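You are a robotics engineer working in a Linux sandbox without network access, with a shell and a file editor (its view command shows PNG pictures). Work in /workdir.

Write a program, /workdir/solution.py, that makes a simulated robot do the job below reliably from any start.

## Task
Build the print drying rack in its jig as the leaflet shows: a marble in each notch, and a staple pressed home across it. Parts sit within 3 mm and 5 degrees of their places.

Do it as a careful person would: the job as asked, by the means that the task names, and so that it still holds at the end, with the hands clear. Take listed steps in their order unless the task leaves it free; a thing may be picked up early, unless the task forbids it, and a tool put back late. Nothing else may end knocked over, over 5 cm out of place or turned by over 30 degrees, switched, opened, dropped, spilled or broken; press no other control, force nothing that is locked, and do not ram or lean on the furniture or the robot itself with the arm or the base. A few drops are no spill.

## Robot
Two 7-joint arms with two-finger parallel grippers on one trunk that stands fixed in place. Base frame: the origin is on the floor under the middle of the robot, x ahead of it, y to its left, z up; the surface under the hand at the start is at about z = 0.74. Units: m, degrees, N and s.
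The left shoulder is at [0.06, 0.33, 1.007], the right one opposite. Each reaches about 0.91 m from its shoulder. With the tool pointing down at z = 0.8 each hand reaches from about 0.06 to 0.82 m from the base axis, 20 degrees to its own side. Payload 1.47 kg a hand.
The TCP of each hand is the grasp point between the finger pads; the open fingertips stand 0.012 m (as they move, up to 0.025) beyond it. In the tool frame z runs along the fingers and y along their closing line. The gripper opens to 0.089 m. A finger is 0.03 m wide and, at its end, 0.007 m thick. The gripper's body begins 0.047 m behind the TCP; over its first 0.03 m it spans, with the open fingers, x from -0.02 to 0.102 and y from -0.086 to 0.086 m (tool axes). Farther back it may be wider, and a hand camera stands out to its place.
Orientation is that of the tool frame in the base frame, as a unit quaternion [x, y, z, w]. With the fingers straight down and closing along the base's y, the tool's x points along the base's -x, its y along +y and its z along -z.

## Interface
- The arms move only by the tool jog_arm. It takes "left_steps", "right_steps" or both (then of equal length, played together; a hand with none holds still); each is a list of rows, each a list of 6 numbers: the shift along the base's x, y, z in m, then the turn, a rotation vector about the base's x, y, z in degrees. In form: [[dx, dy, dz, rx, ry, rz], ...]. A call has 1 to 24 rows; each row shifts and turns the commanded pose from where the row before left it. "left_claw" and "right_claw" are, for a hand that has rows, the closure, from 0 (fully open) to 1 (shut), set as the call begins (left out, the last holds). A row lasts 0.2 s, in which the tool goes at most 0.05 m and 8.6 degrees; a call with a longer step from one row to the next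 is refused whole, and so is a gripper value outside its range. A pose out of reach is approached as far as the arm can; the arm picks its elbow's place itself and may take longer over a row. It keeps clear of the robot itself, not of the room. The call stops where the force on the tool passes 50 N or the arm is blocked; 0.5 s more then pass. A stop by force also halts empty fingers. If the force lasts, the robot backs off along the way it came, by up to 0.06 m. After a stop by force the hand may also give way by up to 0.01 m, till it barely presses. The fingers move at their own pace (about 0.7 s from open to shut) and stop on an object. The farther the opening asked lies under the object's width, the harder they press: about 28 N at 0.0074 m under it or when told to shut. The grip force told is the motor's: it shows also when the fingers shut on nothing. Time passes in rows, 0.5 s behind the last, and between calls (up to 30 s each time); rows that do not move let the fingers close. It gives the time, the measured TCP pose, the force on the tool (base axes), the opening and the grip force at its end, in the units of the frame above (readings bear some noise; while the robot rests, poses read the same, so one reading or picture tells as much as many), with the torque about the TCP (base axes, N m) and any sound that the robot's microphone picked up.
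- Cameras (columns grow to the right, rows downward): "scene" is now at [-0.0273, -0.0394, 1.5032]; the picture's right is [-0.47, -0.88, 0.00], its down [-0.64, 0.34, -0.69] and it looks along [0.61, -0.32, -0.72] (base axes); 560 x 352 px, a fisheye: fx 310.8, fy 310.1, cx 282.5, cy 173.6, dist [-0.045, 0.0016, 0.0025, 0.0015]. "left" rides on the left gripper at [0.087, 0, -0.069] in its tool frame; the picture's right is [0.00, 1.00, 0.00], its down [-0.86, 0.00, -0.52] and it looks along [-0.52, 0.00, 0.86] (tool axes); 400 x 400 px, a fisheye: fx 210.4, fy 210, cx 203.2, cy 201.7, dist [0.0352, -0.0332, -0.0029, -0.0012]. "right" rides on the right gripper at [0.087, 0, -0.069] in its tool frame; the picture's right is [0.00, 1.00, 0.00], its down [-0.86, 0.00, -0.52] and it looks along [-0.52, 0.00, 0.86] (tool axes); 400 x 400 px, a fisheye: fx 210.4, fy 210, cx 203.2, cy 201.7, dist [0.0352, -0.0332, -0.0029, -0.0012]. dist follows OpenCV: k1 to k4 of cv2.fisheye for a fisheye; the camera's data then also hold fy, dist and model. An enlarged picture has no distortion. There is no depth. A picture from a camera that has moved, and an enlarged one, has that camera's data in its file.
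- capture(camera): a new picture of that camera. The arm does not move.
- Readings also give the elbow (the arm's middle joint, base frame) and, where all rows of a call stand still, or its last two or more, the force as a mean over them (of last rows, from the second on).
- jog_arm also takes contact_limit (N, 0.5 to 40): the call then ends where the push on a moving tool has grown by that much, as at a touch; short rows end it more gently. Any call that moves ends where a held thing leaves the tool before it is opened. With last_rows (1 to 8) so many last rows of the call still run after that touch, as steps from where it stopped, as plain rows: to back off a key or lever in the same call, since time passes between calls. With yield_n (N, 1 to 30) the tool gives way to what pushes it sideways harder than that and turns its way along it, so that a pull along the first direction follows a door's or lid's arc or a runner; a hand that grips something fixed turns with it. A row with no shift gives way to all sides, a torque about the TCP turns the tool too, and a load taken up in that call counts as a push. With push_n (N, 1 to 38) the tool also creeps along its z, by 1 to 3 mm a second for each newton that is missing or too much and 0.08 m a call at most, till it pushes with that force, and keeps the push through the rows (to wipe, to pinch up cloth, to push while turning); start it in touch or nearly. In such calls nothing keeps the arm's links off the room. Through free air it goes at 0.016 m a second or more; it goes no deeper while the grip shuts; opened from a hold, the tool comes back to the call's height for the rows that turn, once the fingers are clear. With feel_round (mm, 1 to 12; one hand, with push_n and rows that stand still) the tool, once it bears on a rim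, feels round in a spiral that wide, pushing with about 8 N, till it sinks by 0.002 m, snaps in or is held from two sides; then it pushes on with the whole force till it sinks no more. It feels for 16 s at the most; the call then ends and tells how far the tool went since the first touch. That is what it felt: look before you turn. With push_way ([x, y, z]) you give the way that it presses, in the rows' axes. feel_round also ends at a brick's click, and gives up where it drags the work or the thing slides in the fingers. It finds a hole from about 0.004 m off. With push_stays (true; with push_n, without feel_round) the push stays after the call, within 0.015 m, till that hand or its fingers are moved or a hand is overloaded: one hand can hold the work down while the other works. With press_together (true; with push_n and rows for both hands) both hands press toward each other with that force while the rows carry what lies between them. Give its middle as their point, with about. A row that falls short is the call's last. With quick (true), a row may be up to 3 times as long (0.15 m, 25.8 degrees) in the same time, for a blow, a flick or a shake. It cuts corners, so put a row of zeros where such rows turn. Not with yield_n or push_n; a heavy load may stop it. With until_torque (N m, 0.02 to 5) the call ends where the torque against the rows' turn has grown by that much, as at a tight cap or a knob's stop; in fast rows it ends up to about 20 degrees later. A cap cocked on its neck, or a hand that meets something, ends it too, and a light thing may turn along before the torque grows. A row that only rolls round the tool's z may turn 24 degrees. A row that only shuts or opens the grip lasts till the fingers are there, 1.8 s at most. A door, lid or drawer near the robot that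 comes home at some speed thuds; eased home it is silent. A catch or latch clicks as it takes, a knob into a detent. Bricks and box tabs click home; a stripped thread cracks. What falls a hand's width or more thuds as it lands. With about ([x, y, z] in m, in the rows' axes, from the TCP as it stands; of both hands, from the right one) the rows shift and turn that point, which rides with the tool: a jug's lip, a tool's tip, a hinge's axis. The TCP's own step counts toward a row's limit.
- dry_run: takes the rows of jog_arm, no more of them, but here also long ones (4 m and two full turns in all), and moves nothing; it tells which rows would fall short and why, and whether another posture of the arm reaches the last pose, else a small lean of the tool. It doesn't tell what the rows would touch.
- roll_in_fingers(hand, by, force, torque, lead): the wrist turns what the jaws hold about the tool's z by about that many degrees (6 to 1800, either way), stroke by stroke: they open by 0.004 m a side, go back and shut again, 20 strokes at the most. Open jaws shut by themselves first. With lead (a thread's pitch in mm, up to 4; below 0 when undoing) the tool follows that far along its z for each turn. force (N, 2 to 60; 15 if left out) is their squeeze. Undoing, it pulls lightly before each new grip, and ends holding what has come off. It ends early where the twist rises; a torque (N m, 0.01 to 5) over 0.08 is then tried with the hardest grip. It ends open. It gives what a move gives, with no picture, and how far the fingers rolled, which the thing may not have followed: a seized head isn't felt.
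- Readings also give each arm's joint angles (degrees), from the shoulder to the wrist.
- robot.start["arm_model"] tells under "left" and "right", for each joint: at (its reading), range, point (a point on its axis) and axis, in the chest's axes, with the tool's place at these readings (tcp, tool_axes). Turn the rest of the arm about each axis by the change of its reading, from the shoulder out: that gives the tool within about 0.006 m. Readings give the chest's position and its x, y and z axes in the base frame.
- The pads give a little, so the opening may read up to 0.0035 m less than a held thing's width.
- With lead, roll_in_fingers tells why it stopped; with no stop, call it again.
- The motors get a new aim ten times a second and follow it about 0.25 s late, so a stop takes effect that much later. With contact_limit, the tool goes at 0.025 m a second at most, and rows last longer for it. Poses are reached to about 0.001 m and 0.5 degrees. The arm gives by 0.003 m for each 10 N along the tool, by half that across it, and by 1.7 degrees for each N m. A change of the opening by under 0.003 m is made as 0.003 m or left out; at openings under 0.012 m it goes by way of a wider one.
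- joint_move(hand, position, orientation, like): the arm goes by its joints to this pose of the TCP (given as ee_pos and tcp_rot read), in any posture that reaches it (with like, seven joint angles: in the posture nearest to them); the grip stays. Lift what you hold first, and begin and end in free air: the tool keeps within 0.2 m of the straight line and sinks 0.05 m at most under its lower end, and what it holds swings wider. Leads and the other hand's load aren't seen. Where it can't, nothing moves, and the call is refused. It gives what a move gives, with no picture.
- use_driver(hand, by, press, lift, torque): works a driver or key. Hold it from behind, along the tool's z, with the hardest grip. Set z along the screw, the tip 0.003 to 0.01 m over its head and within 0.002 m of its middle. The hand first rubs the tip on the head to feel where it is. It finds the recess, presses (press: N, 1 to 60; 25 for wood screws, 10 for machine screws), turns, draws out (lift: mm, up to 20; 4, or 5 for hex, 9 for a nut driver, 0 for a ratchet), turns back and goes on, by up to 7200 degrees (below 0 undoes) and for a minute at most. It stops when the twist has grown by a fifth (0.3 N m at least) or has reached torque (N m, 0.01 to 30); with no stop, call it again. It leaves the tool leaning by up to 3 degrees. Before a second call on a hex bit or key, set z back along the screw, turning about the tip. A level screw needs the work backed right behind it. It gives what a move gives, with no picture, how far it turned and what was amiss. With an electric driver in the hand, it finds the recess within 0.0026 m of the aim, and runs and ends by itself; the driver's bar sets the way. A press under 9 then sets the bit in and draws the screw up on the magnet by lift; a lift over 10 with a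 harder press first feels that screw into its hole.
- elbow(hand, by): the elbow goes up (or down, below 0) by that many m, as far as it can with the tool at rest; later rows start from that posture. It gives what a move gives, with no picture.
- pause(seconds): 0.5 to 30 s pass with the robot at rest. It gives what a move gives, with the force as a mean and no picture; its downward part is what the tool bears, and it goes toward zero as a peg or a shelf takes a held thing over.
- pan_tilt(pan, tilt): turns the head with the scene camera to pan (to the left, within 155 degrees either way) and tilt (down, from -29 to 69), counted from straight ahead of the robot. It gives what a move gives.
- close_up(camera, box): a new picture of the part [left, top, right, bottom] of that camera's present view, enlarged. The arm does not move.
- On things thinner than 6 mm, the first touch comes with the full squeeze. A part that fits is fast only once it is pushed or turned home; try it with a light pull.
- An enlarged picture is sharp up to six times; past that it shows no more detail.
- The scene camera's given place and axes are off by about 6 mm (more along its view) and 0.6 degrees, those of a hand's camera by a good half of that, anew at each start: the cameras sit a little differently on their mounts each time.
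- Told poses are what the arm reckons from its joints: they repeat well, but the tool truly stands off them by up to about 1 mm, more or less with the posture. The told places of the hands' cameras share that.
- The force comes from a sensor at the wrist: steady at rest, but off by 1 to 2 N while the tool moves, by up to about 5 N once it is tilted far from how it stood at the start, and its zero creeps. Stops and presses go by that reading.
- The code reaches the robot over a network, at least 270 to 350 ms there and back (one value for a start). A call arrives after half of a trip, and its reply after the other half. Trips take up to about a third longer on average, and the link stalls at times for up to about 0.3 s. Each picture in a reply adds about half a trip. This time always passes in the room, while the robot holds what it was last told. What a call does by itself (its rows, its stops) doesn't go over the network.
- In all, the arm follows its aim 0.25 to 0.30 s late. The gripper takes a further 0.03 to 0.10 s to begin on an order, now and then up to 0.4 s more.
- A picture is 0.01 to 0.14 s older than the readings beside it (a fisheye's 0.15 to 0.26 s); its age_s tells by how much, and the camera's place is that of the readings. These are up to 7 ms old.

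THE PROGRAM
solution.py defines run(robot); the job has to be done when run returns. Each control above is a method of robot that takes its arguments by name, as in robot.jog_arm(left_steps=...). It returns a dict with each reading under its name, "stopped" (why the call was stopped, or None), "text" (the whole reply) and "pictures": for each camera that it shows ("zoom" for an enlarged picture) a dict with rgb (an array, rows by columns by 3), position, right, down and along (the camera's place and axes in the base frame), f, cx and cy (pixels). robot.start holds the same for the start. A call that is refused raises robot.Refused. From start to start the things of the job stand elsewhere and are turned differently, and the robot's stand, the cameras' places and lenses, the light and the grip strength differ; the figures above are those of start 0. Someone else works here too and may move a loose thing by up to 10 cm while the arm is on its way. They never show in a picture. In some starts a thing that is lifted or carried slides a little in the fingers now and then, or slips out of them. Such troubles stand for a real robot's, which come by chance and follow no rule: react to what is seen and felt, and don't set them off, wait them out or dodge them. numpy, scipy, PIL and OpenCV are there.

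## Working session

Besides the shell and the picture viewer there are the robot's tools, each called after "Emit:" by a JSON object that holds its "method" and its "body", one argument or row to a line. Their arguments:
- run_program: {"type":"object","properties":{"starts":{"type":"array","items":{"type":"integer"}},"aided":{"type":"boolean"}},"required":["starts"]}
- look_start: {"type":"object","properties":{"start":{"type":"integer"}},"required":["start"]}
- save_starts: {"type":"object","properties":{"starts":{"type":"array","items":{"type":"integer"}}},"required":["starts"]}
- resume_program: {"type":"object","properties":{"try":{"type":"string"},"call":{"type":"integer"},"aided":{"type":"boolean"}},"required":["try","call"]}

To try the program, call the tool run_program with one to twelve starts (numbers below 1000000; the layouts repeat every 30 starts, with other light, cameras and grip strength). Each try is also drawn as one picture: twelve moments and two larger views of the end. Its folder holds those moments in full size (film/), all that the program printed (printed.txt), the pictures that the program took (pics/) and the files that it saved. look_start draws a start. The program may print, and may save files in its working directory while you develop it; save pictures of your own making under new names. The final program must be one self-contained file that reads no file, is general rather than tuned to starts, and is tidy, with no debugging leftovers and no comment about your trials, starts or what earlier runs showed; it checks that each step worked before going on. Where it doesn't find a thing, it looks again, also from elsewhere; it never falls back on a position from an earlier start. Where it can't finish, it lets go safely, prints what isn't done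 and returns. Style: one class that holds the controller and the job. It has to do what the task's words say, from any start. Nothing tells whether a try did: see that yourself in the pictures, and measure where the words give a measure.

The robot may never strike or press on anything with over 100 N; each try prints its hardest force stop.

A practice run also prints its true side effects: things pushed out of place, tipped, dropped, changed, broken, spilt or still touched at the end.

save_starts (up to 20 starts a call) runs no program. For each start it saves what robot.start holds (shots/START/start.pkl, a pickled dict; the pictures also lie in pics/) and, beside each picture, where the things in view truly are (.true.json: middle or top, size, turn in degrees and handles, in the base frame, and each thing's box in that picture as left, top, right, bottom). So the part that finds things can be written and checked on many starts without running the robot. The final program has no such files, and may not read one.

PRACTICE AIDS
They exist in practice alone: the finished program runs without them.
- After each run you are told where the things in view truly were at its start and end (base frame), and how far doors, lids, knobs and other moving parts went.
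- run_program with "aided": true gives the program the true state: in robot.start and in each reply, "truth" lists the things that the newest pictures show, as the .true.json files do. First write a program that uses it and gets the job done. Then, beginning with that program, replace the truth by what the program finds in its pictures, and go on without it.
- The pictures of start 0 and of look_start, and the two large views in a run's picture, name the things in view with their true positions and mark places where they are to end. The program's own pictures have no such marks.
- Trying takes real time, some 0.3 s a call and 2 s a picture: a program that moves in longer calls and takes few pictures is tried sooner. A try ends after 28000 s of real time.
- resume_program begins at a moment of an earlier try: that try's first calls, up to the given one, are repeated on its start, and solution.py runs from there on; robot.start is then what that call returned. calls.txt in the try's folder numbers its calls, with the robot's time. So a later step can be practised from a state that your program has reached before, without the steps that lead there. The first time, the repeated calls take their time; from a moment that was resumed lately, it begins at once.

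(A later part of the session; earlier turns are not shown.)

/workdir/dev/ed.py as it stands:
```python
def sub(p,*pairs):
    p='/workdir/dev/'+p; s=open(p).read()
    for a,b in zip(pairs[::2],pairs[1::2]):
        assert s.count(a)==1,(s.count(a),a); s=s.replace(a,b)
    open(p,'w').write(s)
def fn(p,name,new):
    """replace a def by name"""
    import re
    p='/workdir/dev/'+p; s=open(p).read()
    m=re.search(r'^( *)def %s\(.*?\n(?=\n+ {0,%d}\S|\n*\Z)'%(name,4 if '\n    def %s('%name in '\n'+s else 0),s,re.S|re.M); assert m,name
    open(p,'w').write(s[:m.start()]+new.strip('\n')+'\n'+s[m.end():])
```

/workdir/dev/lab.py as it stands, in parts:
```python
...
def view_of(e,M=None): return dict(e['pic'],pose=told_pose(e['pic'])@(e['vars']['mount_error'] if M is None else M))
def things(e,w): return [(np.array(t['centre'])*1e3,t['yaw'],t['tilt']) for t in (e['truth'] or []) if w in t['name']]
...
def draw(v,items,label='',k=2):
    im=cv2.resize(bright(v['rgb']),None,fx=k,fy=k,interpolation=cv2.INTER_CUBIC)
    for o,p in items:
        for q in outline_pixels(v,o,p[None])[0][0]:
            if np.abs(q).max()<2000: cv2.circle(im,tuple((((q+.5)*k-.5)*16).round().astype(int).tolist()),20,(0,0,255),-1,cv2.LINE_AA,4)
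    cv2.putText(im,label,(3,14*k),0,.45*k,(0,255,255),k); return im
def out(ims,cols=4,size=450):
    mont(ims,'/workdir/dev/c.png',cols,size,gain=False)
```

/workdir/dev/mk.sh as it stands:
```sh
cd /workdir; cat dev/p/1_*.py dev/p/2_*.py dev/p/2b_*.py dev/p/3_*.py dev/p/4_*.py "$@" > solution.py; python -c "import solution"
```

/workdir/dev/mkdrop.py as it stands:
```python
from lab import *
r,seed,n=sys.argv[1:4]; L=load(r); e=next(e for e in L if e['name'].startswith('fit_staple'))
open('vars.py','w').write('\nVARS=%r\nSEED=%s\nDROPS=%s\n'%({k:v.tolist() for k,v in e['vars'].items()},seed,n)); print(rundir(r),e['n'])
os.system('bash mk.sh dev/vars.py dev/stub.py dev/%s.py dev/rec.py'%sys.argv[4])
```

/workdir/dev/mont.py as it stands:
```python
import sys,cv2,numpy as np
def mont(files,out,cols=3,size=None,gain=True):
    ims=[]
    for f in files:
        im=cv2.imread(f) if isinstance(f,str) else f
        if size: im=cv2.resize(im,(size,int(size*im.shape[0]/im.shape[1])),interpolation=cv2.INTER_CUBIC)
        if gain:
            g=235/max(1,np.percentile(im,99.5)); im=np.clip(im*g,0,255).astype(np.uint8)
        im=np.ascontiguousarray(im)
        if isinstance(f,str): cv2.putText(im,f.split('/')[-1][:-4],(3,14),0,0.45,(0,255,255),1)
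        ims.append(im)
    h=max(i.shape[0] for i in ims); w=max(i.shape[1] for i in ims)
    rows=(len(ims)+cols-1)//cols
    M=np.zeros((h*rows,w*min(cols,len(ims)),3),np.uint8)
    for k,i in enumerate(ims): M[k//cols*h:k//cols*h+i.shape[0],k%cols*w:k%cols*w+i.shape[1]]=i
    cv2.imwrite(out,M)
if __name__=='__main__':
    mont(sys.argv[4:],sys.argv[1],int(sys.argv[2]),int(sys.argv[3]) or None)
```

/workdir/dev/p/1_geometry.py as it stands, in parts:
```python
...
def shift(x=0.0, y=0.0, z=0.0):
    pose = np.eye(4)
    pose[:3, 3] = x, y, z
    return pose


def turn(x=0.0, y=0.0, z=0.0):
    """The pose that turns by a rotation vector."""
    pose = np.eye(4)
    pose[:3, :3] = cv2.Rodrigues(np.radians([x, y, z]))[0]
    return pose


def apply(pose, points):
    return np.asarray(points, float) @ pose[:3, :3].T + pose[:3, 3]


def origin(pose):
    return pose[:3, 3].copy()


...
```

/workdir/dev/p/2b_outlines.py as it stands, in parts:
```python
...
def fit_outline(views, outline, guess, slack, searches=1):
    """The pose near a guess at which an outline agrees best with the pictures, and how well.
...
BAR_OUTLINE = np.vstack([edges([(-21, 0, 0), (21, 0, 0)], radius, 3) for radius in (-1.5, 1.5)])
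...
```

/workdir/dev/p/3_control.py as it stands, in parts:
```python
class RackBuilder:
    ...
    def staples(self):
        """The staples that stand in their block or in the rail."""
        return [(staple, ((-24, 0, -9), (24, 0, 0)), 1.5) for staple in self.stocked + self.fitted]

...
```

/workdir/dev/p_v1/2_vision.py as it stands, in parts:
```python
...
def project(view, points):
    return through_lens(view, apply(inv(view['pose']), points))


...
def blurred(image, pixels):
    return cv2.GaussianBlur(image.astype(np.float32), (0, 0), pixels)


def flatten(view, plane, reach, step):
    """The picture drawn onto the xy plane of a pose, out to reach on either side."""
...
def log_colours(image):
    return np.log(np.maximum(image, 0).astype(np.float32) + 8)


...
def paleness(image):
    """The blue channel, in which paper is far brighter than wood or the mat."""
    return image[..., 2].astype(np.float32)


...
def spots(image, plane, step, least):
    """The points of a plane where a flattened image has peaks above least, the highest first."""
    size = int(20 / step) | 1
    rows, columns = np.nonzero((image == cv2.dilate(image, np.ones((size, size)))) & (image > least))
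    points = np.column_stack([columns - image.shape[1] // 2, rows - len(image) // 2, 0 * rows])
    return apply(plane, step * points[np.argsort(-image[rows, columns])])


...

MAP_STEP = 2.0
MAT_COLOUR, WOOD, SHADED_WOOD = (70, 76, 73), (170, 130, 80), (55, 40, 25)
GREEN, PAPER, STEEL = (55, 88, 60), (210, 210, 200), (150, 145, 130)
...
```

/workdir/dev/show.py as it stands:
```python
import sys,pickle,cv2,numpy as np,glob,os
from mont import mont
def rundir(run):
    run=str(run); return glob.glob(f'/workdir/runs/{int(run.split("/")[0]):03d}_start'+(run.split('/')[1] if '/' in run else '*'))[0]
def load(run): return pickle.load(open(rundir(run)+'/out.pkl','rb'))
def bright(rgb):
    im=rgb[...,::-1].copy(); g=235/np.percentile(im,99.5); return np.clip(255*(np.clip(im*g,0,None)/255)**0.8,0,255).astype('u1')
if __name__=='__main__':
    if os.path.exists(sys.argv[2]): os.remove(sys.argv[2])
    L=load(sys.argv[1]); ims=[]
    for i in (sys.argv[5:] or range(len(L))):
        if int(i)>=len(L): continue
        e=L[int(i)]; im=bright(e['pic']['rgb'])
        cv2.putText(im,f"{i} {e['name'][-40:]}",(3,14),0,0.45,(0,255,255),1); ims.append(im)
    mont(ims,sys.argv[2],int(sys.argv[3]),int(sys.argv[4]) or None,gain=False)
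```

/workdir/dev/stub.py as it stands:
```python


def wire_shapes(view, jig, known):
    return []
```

Emit:
{"method": "resume_program", "body": {
  "try": "024_start83",
  "call": 113,
  "aided": true
}}

```text
start 83: the program ran to its end; ended at 286 s after 42 calls; force stops 0; side effects: none; picture: runs/026_start83/film.png
truly, at the start (base frame, m): notched rail middle [0.489, -0.238, 0.753], turned -95.0 degrees; blue marble middle [0.618, -0.495, 0.75], turned 142.0 degrees; blue marble middle [0.529, -0.505, 0.75], turned -42.0 degrees; blue marble middle [0.384, -0.205, 0.75], turned -174.0 degrees; wire staple middle [0.5, -0.055, 0.757], turned -90.0 degrees; wire staple middle [0.545, -0.055, 0.757], turned -90.0 degrees; wire staple middle [0.59, -0.055, 0.757], turned -90.0 degrees; blue bundle middle [0.565, 0.055, 0.748], turned 0.0 degrees; white sample box right front ear middle [0.478, 0.137, 0.741], turned to -0.0 degrees (shut 90.0, open 0.0); white sample box right side middle [0.565, 0.137, 0.741], turned to 0.0 degrees (shut 90.0, open 0.0); white sample box right back ear middle [0.653, 0.137, 0.741], turned to 0.0 degrees (shut 90.0, open 0.0); white sample box right lid wing middle [0.739, 0.149, 0.741], turned to 0.0 degrees (shut 90.0, open 0.0); white sample box front wall middle [0.477, 0.29, 0.741], turned to -0.0 degrees (shut 90.0, open 0.0); white sample box wall top middle [0.447, 0.29, 0.741], turned to -0.0 degrees (shut 90.0, open 0.0); white sample box middle [0.565, 0.29, 0.741], turned -90.0 degrees; white sample box inner wall middle [0.418, 0.29, 0.741], turned to -0.0 degrees (shut 90.0, open 0.0)
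truly, at the end (base frame, m): notched rail middle [0.586, -0.255, 0.762], turned -90.0 degrees; blue marble middle [0.584, -0.177, 0.763], turned -37.0 degrees; blue marble middle [0.584, -0.252, 0.763], turned 124.0 degrees; blue marble middle [0.583, -0.328, 0.763], turned -174.0 degrees; wire staple middle [0.569, -0.286, 0.786], turned -76.0 degrees; wire staple middle [0.534, -0.095, 0.756], turned 103.0 degrees; wire staple middle [0.589, -0.064, 0.768], turned -89.0 degrees; drying rack leaflet middle [0.818, -0.293, 0.873], turned -82.0 degrees; white sample box inner wall middle [0.418, 0.29, 0.741], turned to -0.0 degrees (shut 90.0, open 0.0); white sample box wall top middle [0.447, 0.29, 0.741], turned to -0.0 degrees (shut 90.0, open 0.0); white sample box front wall middle [0.477, 0.29, 0.741], turned to -0.0 degrees (shut 90.0, open 0.0); white sample box right front ear middle [0.478, 0.137, 0.741], turned to -0.0 degrees (shut 90.0, open 0.0); white sample box middle [0.565, 0.29, 0.741], turned -90.0 degrees; white sample box left front ear middle [0.478, 0.443, 0.741], turned to -0.0 degrees (shut 90.0, open 0.0); white sample box right side middle [0.565, 0.137, 0.741], turned to 0.0 degrees (shut 90.0, open 0.0); blue bundle middle [0.565, 0.055, 0.748], turned 0.0 degrees
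truly, parts that move: white sample box right front ear turns from 90 (shut) to 0 (open) degrees: -0 at the start, -0 to -0 on the way, -0 at the end; white sample box right side turns from 90 (shut) to 0 (open) degrees: 0 at the start, 0 to 0 on the way, 0 at the end; white sample box right back ear turns from 90 (shut) to 0 (open) degrees: 0 at the start, 0 to 0 on the way, 0 at the end; white sample box right lid wing turns from 90 (shut) to 0 (open) degrees: 0 at the start, 0 to 0 on the way, 0 at the end; white sample box front wall turns from 90 (shut) to 0 (open) degrees: -0 at the start, -0 to -0 on the way, -0 at the end; white sample box wall top turns from 90 (shut) to 0 (open) degrees: -0 at the start, -0 to -0 on the way, -0 at the end; white sample box inner wall turns from 90 (shut) to 0 (open) degrees: -0 at the start, -0 to -0 on the way, -0 at the end; white sample box left front ear turns from 90 (shut) to 0 (open) degrees: -0 at the start, -0 to -0 on the way, -0 at the end
40;279.7
```

```bash
cd /workdir/dev; python mkdrop.py 20/43 2 3 e9
```

```text
/workdir/runs/020_start43 144
```

Emit:
{"method": "resume_program", "body": {
  "try": "020_start43",
  "call": 144,
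  "aided": true
}}

```text
start 43: the program ran to its end; ended at 321 s after 42 calls; force stops 0; side effects: none; picture: runs/027_start43/film.png
truly, at the start (base frame, m): notched rail middle [0.366, -0.233, 0.753], turned -89.0 degrees; blue marble middle [0.575, -0.479, 0.75], turned -140.0 degrees; blue marble middle [0.523, -0.165, 0.759], turned 7.0 degrees; blue marble middle [0.517, -0.283, 0.759], turned 128.0 degrees; wire staple middle [0.45, -0.005, 0.757], turned -90.0 degrees; wire staple middle [0.495, -0.005, 0.757], turned -90.0 degrees; wire staple middle [0.54, -0.005, 0.757], turned -90.0 degrees; blue bundle middle [0.515, 0.105, 0.748], turned 0.0 degrees; white sample box right front ear middle [0.428, 0.187, 0.741], turned to -0.0 degrees (shut 90.0, open 0.0); white sample box right side middle [0.515, 0.187, 0.741], turned to 0.0 degrees (shut 90.0, open 0.0); white sample box right back ear middle [0.603, 0.187, 0.741], turned to 0.0 degrees (shut 90.0, open 0.0); white sample box front wall middle [0.427, 0.34, 0.741], turned to -0.0 degrees (shut 90.0, open 0.0); white sample box right lid wing middle [0.69, 0.199, 0.741], turned to 0.0 degrees (shut 90.0, open 0.0); white sample box wall top middle [0.397, 0.34, 0.741], turned to -0.0 degrees (shut 90.0, open 0.0); white sample box middle [0.515, 0.34, 0.741], turned -90.0 degrees; white sample box inner wall middle [0.368, 0.34, 0.741], turned to -0.0 degrees (shut 90.0, open 0.0)
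truly, at the end (base frame, m): notched rail middle [0.535, -0.204, 0.762], turned -90.0 degrees; blue marble middle [0.533, -0.125, 0.763], turned 37.0 degrees; blue marble middle [0.533, -0.278, 0.763], turned 11.0 degrees; blue marble middle [0.538, -0.203, 0.763], turned 159.0 degrees; wire staple middle [0.514, -0.218, 0.768], turned -117.0 degrees; wire staple middle [0.516, -0.116, 0.786], turned -103.0 degrees; wire staple middle [0.54, -0.011, 0.768], turned -92.0 degrees; drying rack leaflet middle [0.768, -0.228, 0.873], turned -94.0 degrees; white sample box inner wall middle [0.368, 0.34, 0.741], turned to -0.0 degrees (shut 90.0, open 0.0); white sample box wall top middle [0.397, 0.34, 0.741], turned to -0.0 degrees (shut 90.0, open 0.0); white sample box front wall middle [0.427, 0.34, 0.741], turned to -0.0 degrees (shut 90.0, open 0.0); white sample box right front ear middle [0.428, 0.187, 0.741], turned to -0.0 degrees (shut 90.0, open 0.0); white sample box middle [0.515, 0.34, 0.741], turned -90.0 degrees; white sample box right side middle [0.515, 0.187, 0.741], turned to 0.0 degrees (shut 90.0, open 0.0); blue bundle middle [0.515, 0.105, 0.748], turned 0.0 degrees; white sample box left front ear middle [0.428, 0.493, 0.741], turned to -0.0 degrees (shut 90.0, open 0.0)
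truly, parts that move: white sample box right front ear turns from 90 (shut) to 0 (open) degrees: -0 at the start, -0 to -0 on the way, -0 at the end; white sample box right side turns from 90 (shut) to 0 (open) degrees: 0 at the start, 0 to 0 on the way, 0 at the end; white sample box right back ear turns from 90 (shut) to 0 (open) degrees: 0 at the start, 0 to 0 on the way, 0 at the end; white sample box front wall turns from 90 (shut) to 0 (open) degrees: -0 at the start, -0 to -0 on the way, -0 at the end; white sample box right lid wing turns from 90 (shut) to 0 (open) degrees: 0 at the start, 0 to 0 on the way, 0 at the end; white sample box wall top turns from 90 (shut) to 0 (open) degrees: -0 at the start, -0 to -0 on the way, -0 at the end; white sample box inner wall turns from 90 (shut) to 0 (open) degrees: -0 at the start, -0 to -0 on the way, -0 at the end; white sample box left front ear turns from 90 (shut) to 0 (open) degrees: -0 at the start, -0 to -0 on the way, -0 at the end
40;314.7
```

```bash
cd /workdir/dev; python - <<'EOF'
from lab import *
ims=[]
for r in ('26/83','27/43'):
    L=load(r); T=L[-12:]
    ims+=[draw(view_of(T[i]),[],r) for i in (1,4,7)]
    print([(apply(inv(T[0]['vars']['jig']),t[0]).round(),t[1:]) for t in things(L[-13],'staple')])
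out(ims,3,480)
EOF
```

```text
[(array([ 31., -17.,  45.]), (-76.0, 0)), (array([-160.,  -52.,   15.]), (103.0, 79)), (array([-191.,    3.,   27.]), (-89.0, 0))]
[(array([ 13., -21.,  27.]), (-117.0, 1)), (array([-89., -19.,  45.]), (-103.0, 0)), (array([-194.,    5.,   27.]), (-92.0, 1))]
```

View /workdir/dev/c.png

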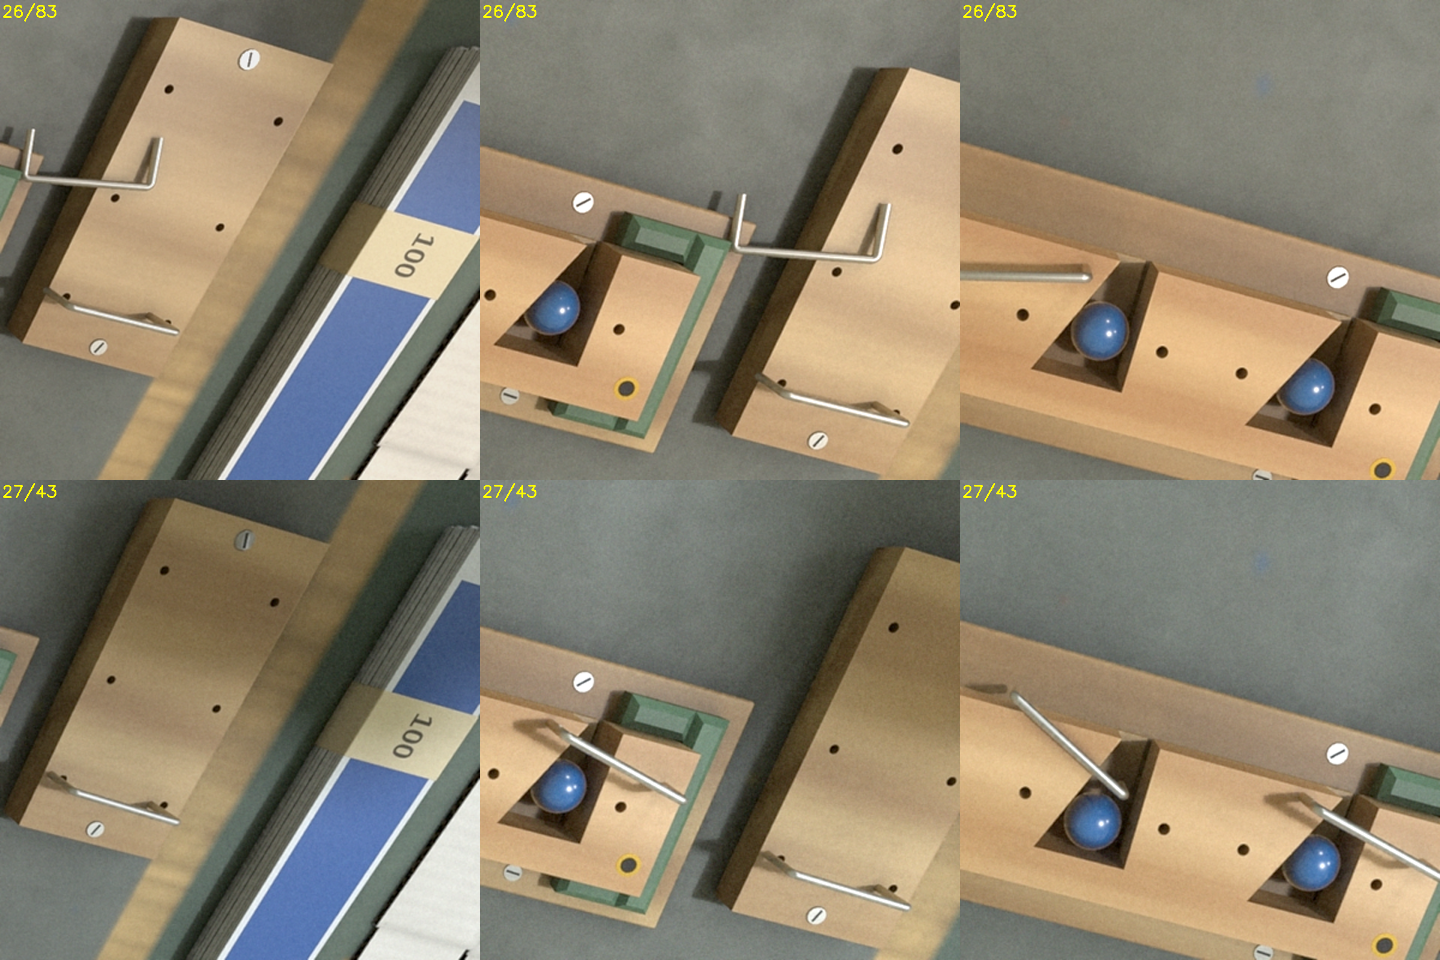

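```bash
cd /workdir/dev; cat > /tmp/e.py <<'EOF'
import sys; sys.path.insert(0,'/workdir/dev')
from ed import *
sub('p/2_vision.py','''MAP_STEP = 2.0
''','''def bright_bars(view, plane, reach):
    """Poses on a plane, with x along the bar, where the picture shows a bar of bright wire."""
    step, yaws, bars = 0.5, np.arange(0, 180, 2), []
    image = paleness(log_colours(flatten(view, plane, (1.5 * reach + 25,) * 2, step)))
    for yaw in yaws:
        warp = cv2.getRotationMatrix2D((len(image) // 2,) * 2, float(yaw), 1)
        turned = cv2.warpAffine(image, warp, image.shape)
        ridge = turned - np.maximum(np.roll(turned, 5, axis=0), np.roll(turned, -5, axis=0))
        bar = cv2.blur(np.clip(ridge, -0.25, 0.25), (int(42 / step), 1))
        bars.append(cv2.warpAffine(bar, warp, image.shape, flags=cv2.WARP_INVERSE_MAP))
    best, poses = blurred(np.max(bars, axis=0), 0.7), []
    for point in spots(best, np.eye(4), step, 0.1):
        column, row = (point[:2] / step).astype(int) + len(image) // 2
        if np.abs(point).max() < reach:
            poses.append(plane @ shift(*point) @ turn(z=yaws[np.argmax([bar[row, column] for bar in bars])]))
            print('   ',point,best[row,column])
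    return poses


MAP_STEP = 2.0
''')
EOF
python /tmp/e.py; cat > t26.py <<'EOF'
from lab import *
ims=[]
for r in ('26/83','27/43'):
    L=load(r); T=L[-12:]
    for e,(u,v) in zip(T,product((-230,-130,-30,70),(-130,-30,70))):
        V=view_of(e); t=time.time(); P=bright_bars(V,e['vars']['jig']@shift(u,v,18),55)
        if P: print(r,u,v,len(P),round(time.time()-t,1)); ims.append(draw(V,[(BAR_OUTLINE,p) for p in P],r))
out(ims,5,320)
EOF
python t26.py
```

```text
    [-46.5  21.5   0. ] 0.12458909
    [-46.5  38.5   0. ] 0.11892315
26/83 -230 -130 2 0.2
    [21.5 38.   0. ] 0.24862881
    [ 46. -33.   0.] 0.109690614
26/83 -230 -30 2 0.2
    [-33.  -13.5   0. ] 0.24828754
    [ -1.  -28.5   0. ] 0.112570114
26/83 -130 -30 2 0.2
    [ 16. -28.   0.] 0.154946
26/83 -130 70 1 0.2
    [50.  16.5  0. ] 0.15001436
26/83 -30 -30 1 0.2
    [-45.   17.5   0. ] 0.14744653
26/83 70 -30 1 0.2
    [20. 40.  0.] 0.24881111
27/43 -230 -30 1 0.2
    [24.5 16.5  0. ] 0.24878158
27/43 -130 -30 1 0.2
    [ 16.  -27.5   0. ] 0.14903255
27/43 -130 70 1 0.1
    [44. 10.  0.] 0.24898455
    [-33.5   6.    0. ] 0.11458965
27/43 -30 -30 2 0.2
```

View /workdir/dev/c.png

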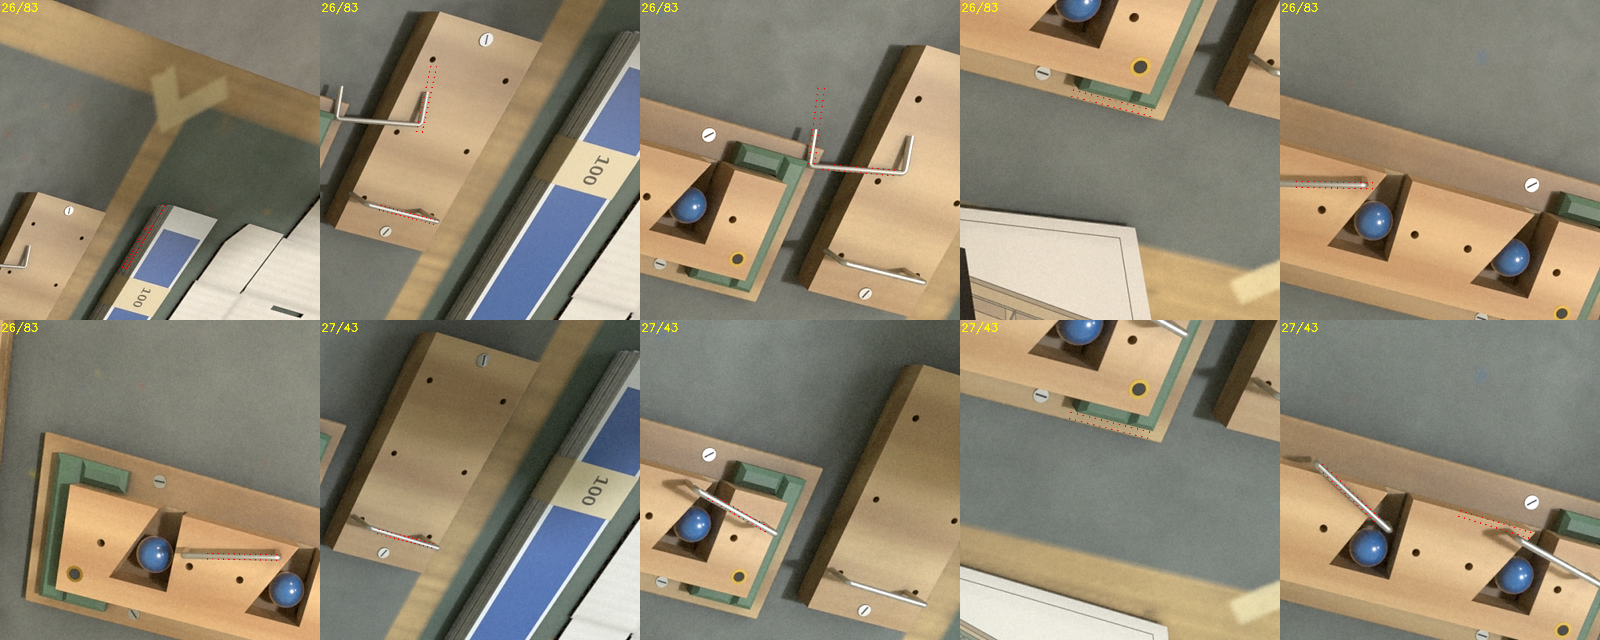

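```bash
cd /workdir/dev; cat > /tmp/e.py <<'EOF'
import sys; sys.path.insert(0,'/workdir/dev')
from ed import *
fn('p/2_vision.py','bright_bars','''
def wires_in(view, point, staples):
    """The view with only bright wire left in it, other than that of the given staples."""
    red, _, blue = cv2.split(log_colours(blurred(view['rgb'], 1)))
    size = int(6 * view['f'] / norm(origin(view['pose']) - point)) | 1
    wires = cv2.morphologyEx(2 * blue - red, cv2.MORPH_TOPHAT, cv2.getStructuringElement(cv2.MORPH_ELLIPSE, (size, size)))
    for staple in staples:
        cv2.polylines(wires, [project(view, apply(staple, [(-24, 0, 0), (24, 0, 0)])).astype(np.int32)], False, 0, 2 * size)
    return dict(view, rgb=cv2.merge([np.clip(wires, 0.25, 0.6)] * 3))
''')
EOF
python /tmp/e.py; cat > t26.py <<'EOF'
from lab import *
ims=[]
for r in ('26/83','27/43'):
    L=load(r); T=L[-12:]
    for e,(u,v) in zip(T,product((-230,-130,-30,70),(-130,-30,70))):
        V=view_of(e); t=time.time(); g=e['vars']['jig']@shift(u,v,28); W=wires_in(V,origin(g),[])
        p,m=fit_outline([W],BAR_OUTLINE,g,(55,55,0,0,0,120),6)
        print(r,u,v,round(m,2),round(time.time()-t,1),end=' | ')
        if m>0.3: ims.append(draw(dict(W,rgb=((W['rgb']-.25)*500+V['rgb']*.3).astype('u1')),[(BAR_OUTLINE,p)],'%.2f'%m))
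out(ims,6,260)
EOF
python t26.py
```

```text
26/83 -230 -130 0.3 0.2 | 26/83 -230 -30 1.04 0.2 | 26/83 -230 70 0.2 0.2 | 26/83 -130 -130 0.32 0.2 | 26/83 -130 -30 1.13 0.2 | 26/83 -130 70 0.58 0.2 | 26/83 -30 -130 0.0 0.2 | 26/83 -30 -30 1.12 0.2 | 26/83 -30 70 0.29 0.2 | 26/83 70 -130 0.0 0.2 | 26/83 70 -30 1.03 0.2 | 26/83 70 70 0.74 0.2 | 27/43 -230 -130 0.09 0.2 | 27/43 -230 -30 1.07 0.2 | 27/43 -230 70 0.24 0.2 | 27/43 -130 -130 0.14 0.2 | 27/43 -130 -30 1.16 0.2 | 27/43 -130 70 0.4 0.2 | 27/43 -30 -130 0.0 0.2 | 27/43 -30 -30 1.74 0.2 | 27/43 -30 70 0.51 0.2 | 27/43 70 -130 0.0 0.2 | 27/43 70 -30 1.76 0.2 | 27/43 70 70 0.5 0.2 | 
```

View /workdir/dev/c.png

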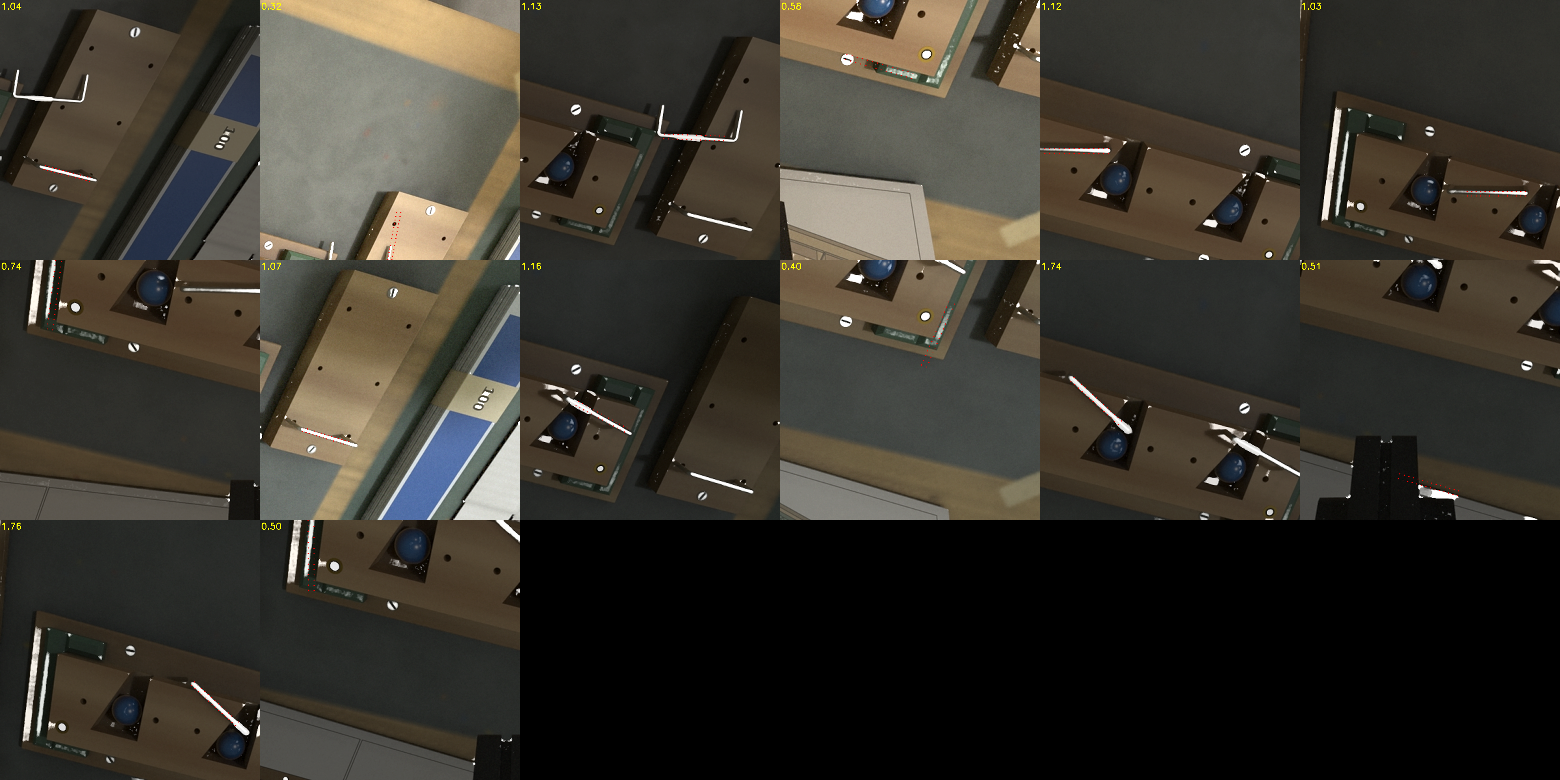

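```bash
cd /workdir/dev; cat > /tmp/e.py <<'EOF'
import sys; sys.path.insert(0,'/workdir/dev')
from ed import *
fn('p/2_vision.py','wires_in','''
def wires_in(view, point, staples):
    """The view with only what is thin, grey and bright left in it, less the given staples."""
    image = blurred(view['rgb'], 1)
    grey = np.maximum(2 * image.min(axis=2) - image.max(axis=2), 0) / image.mean()
    size = int(6 * view['f'] / norm(origin(view['pose']) - point)) | 1
    brush = cv2.getStructuringElement(cv2.MORPH_ELLIPSE, (size, size))
    wires = cv2.morphologyEx(grey, cv2.MORPH_TOPHAT, brush)
    for staple in staples:
        bar = project(view, apply(staple, [(-24, 0, 0), (24, 0, 0)]))
        cv2.polylines(wires, [bar.astype(np.int32)], False, 0, size)
    return dict(view, rgb=cv2.merge([np.clip(wires, 0.15, 0.5)] * 3))
''')
EOF
python /tmp/e.py; sed -i "s/-.25)/-.15)/" t26.py; python t26.py
```

```text
26/83 -230 -130 1.83 0.2 | 26/83 -230 -30 2.14 0.2 | 26/83 -230 70 2.14 0.2 | 26/83 -130 -130 0.32 0.2 | 26/83 -130 -30 1.32 0.3 | 26/83 -130 70 1.05 0.3 | 26/83 -30 -130 0.0 0.3 | 26/83 -30 -30 1.9 0.3 | 26/83 -30 70 1.16 0.3 | 26/83 70 -130 0.03 0.2 | 26/83 70 -30 2.0 0.2 | 26/83 70 70 1.13 0.2 | 27/43 -230 -130 1.43 0.2 | 27/43 -230 -30 2.15 0.2 | 27/43 -230 70 2.04 0.2 | 27/43 -130 -130 0.12 0.2 | 27/43 -130 -30 1.75 0.2 | 27/43 -130 70 0.24 0.3 | 27/43 -30 -130 0.0 0.2 | 27/43 -30 -30 2.02 0.2 | 27/43 -30 70 0.84 0.2 | 27/43 70 -130 0.08 0.2 | 27/43 70 -30 2.01 0.2 | 27/43 70 70 1.18 0.2 | 
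```

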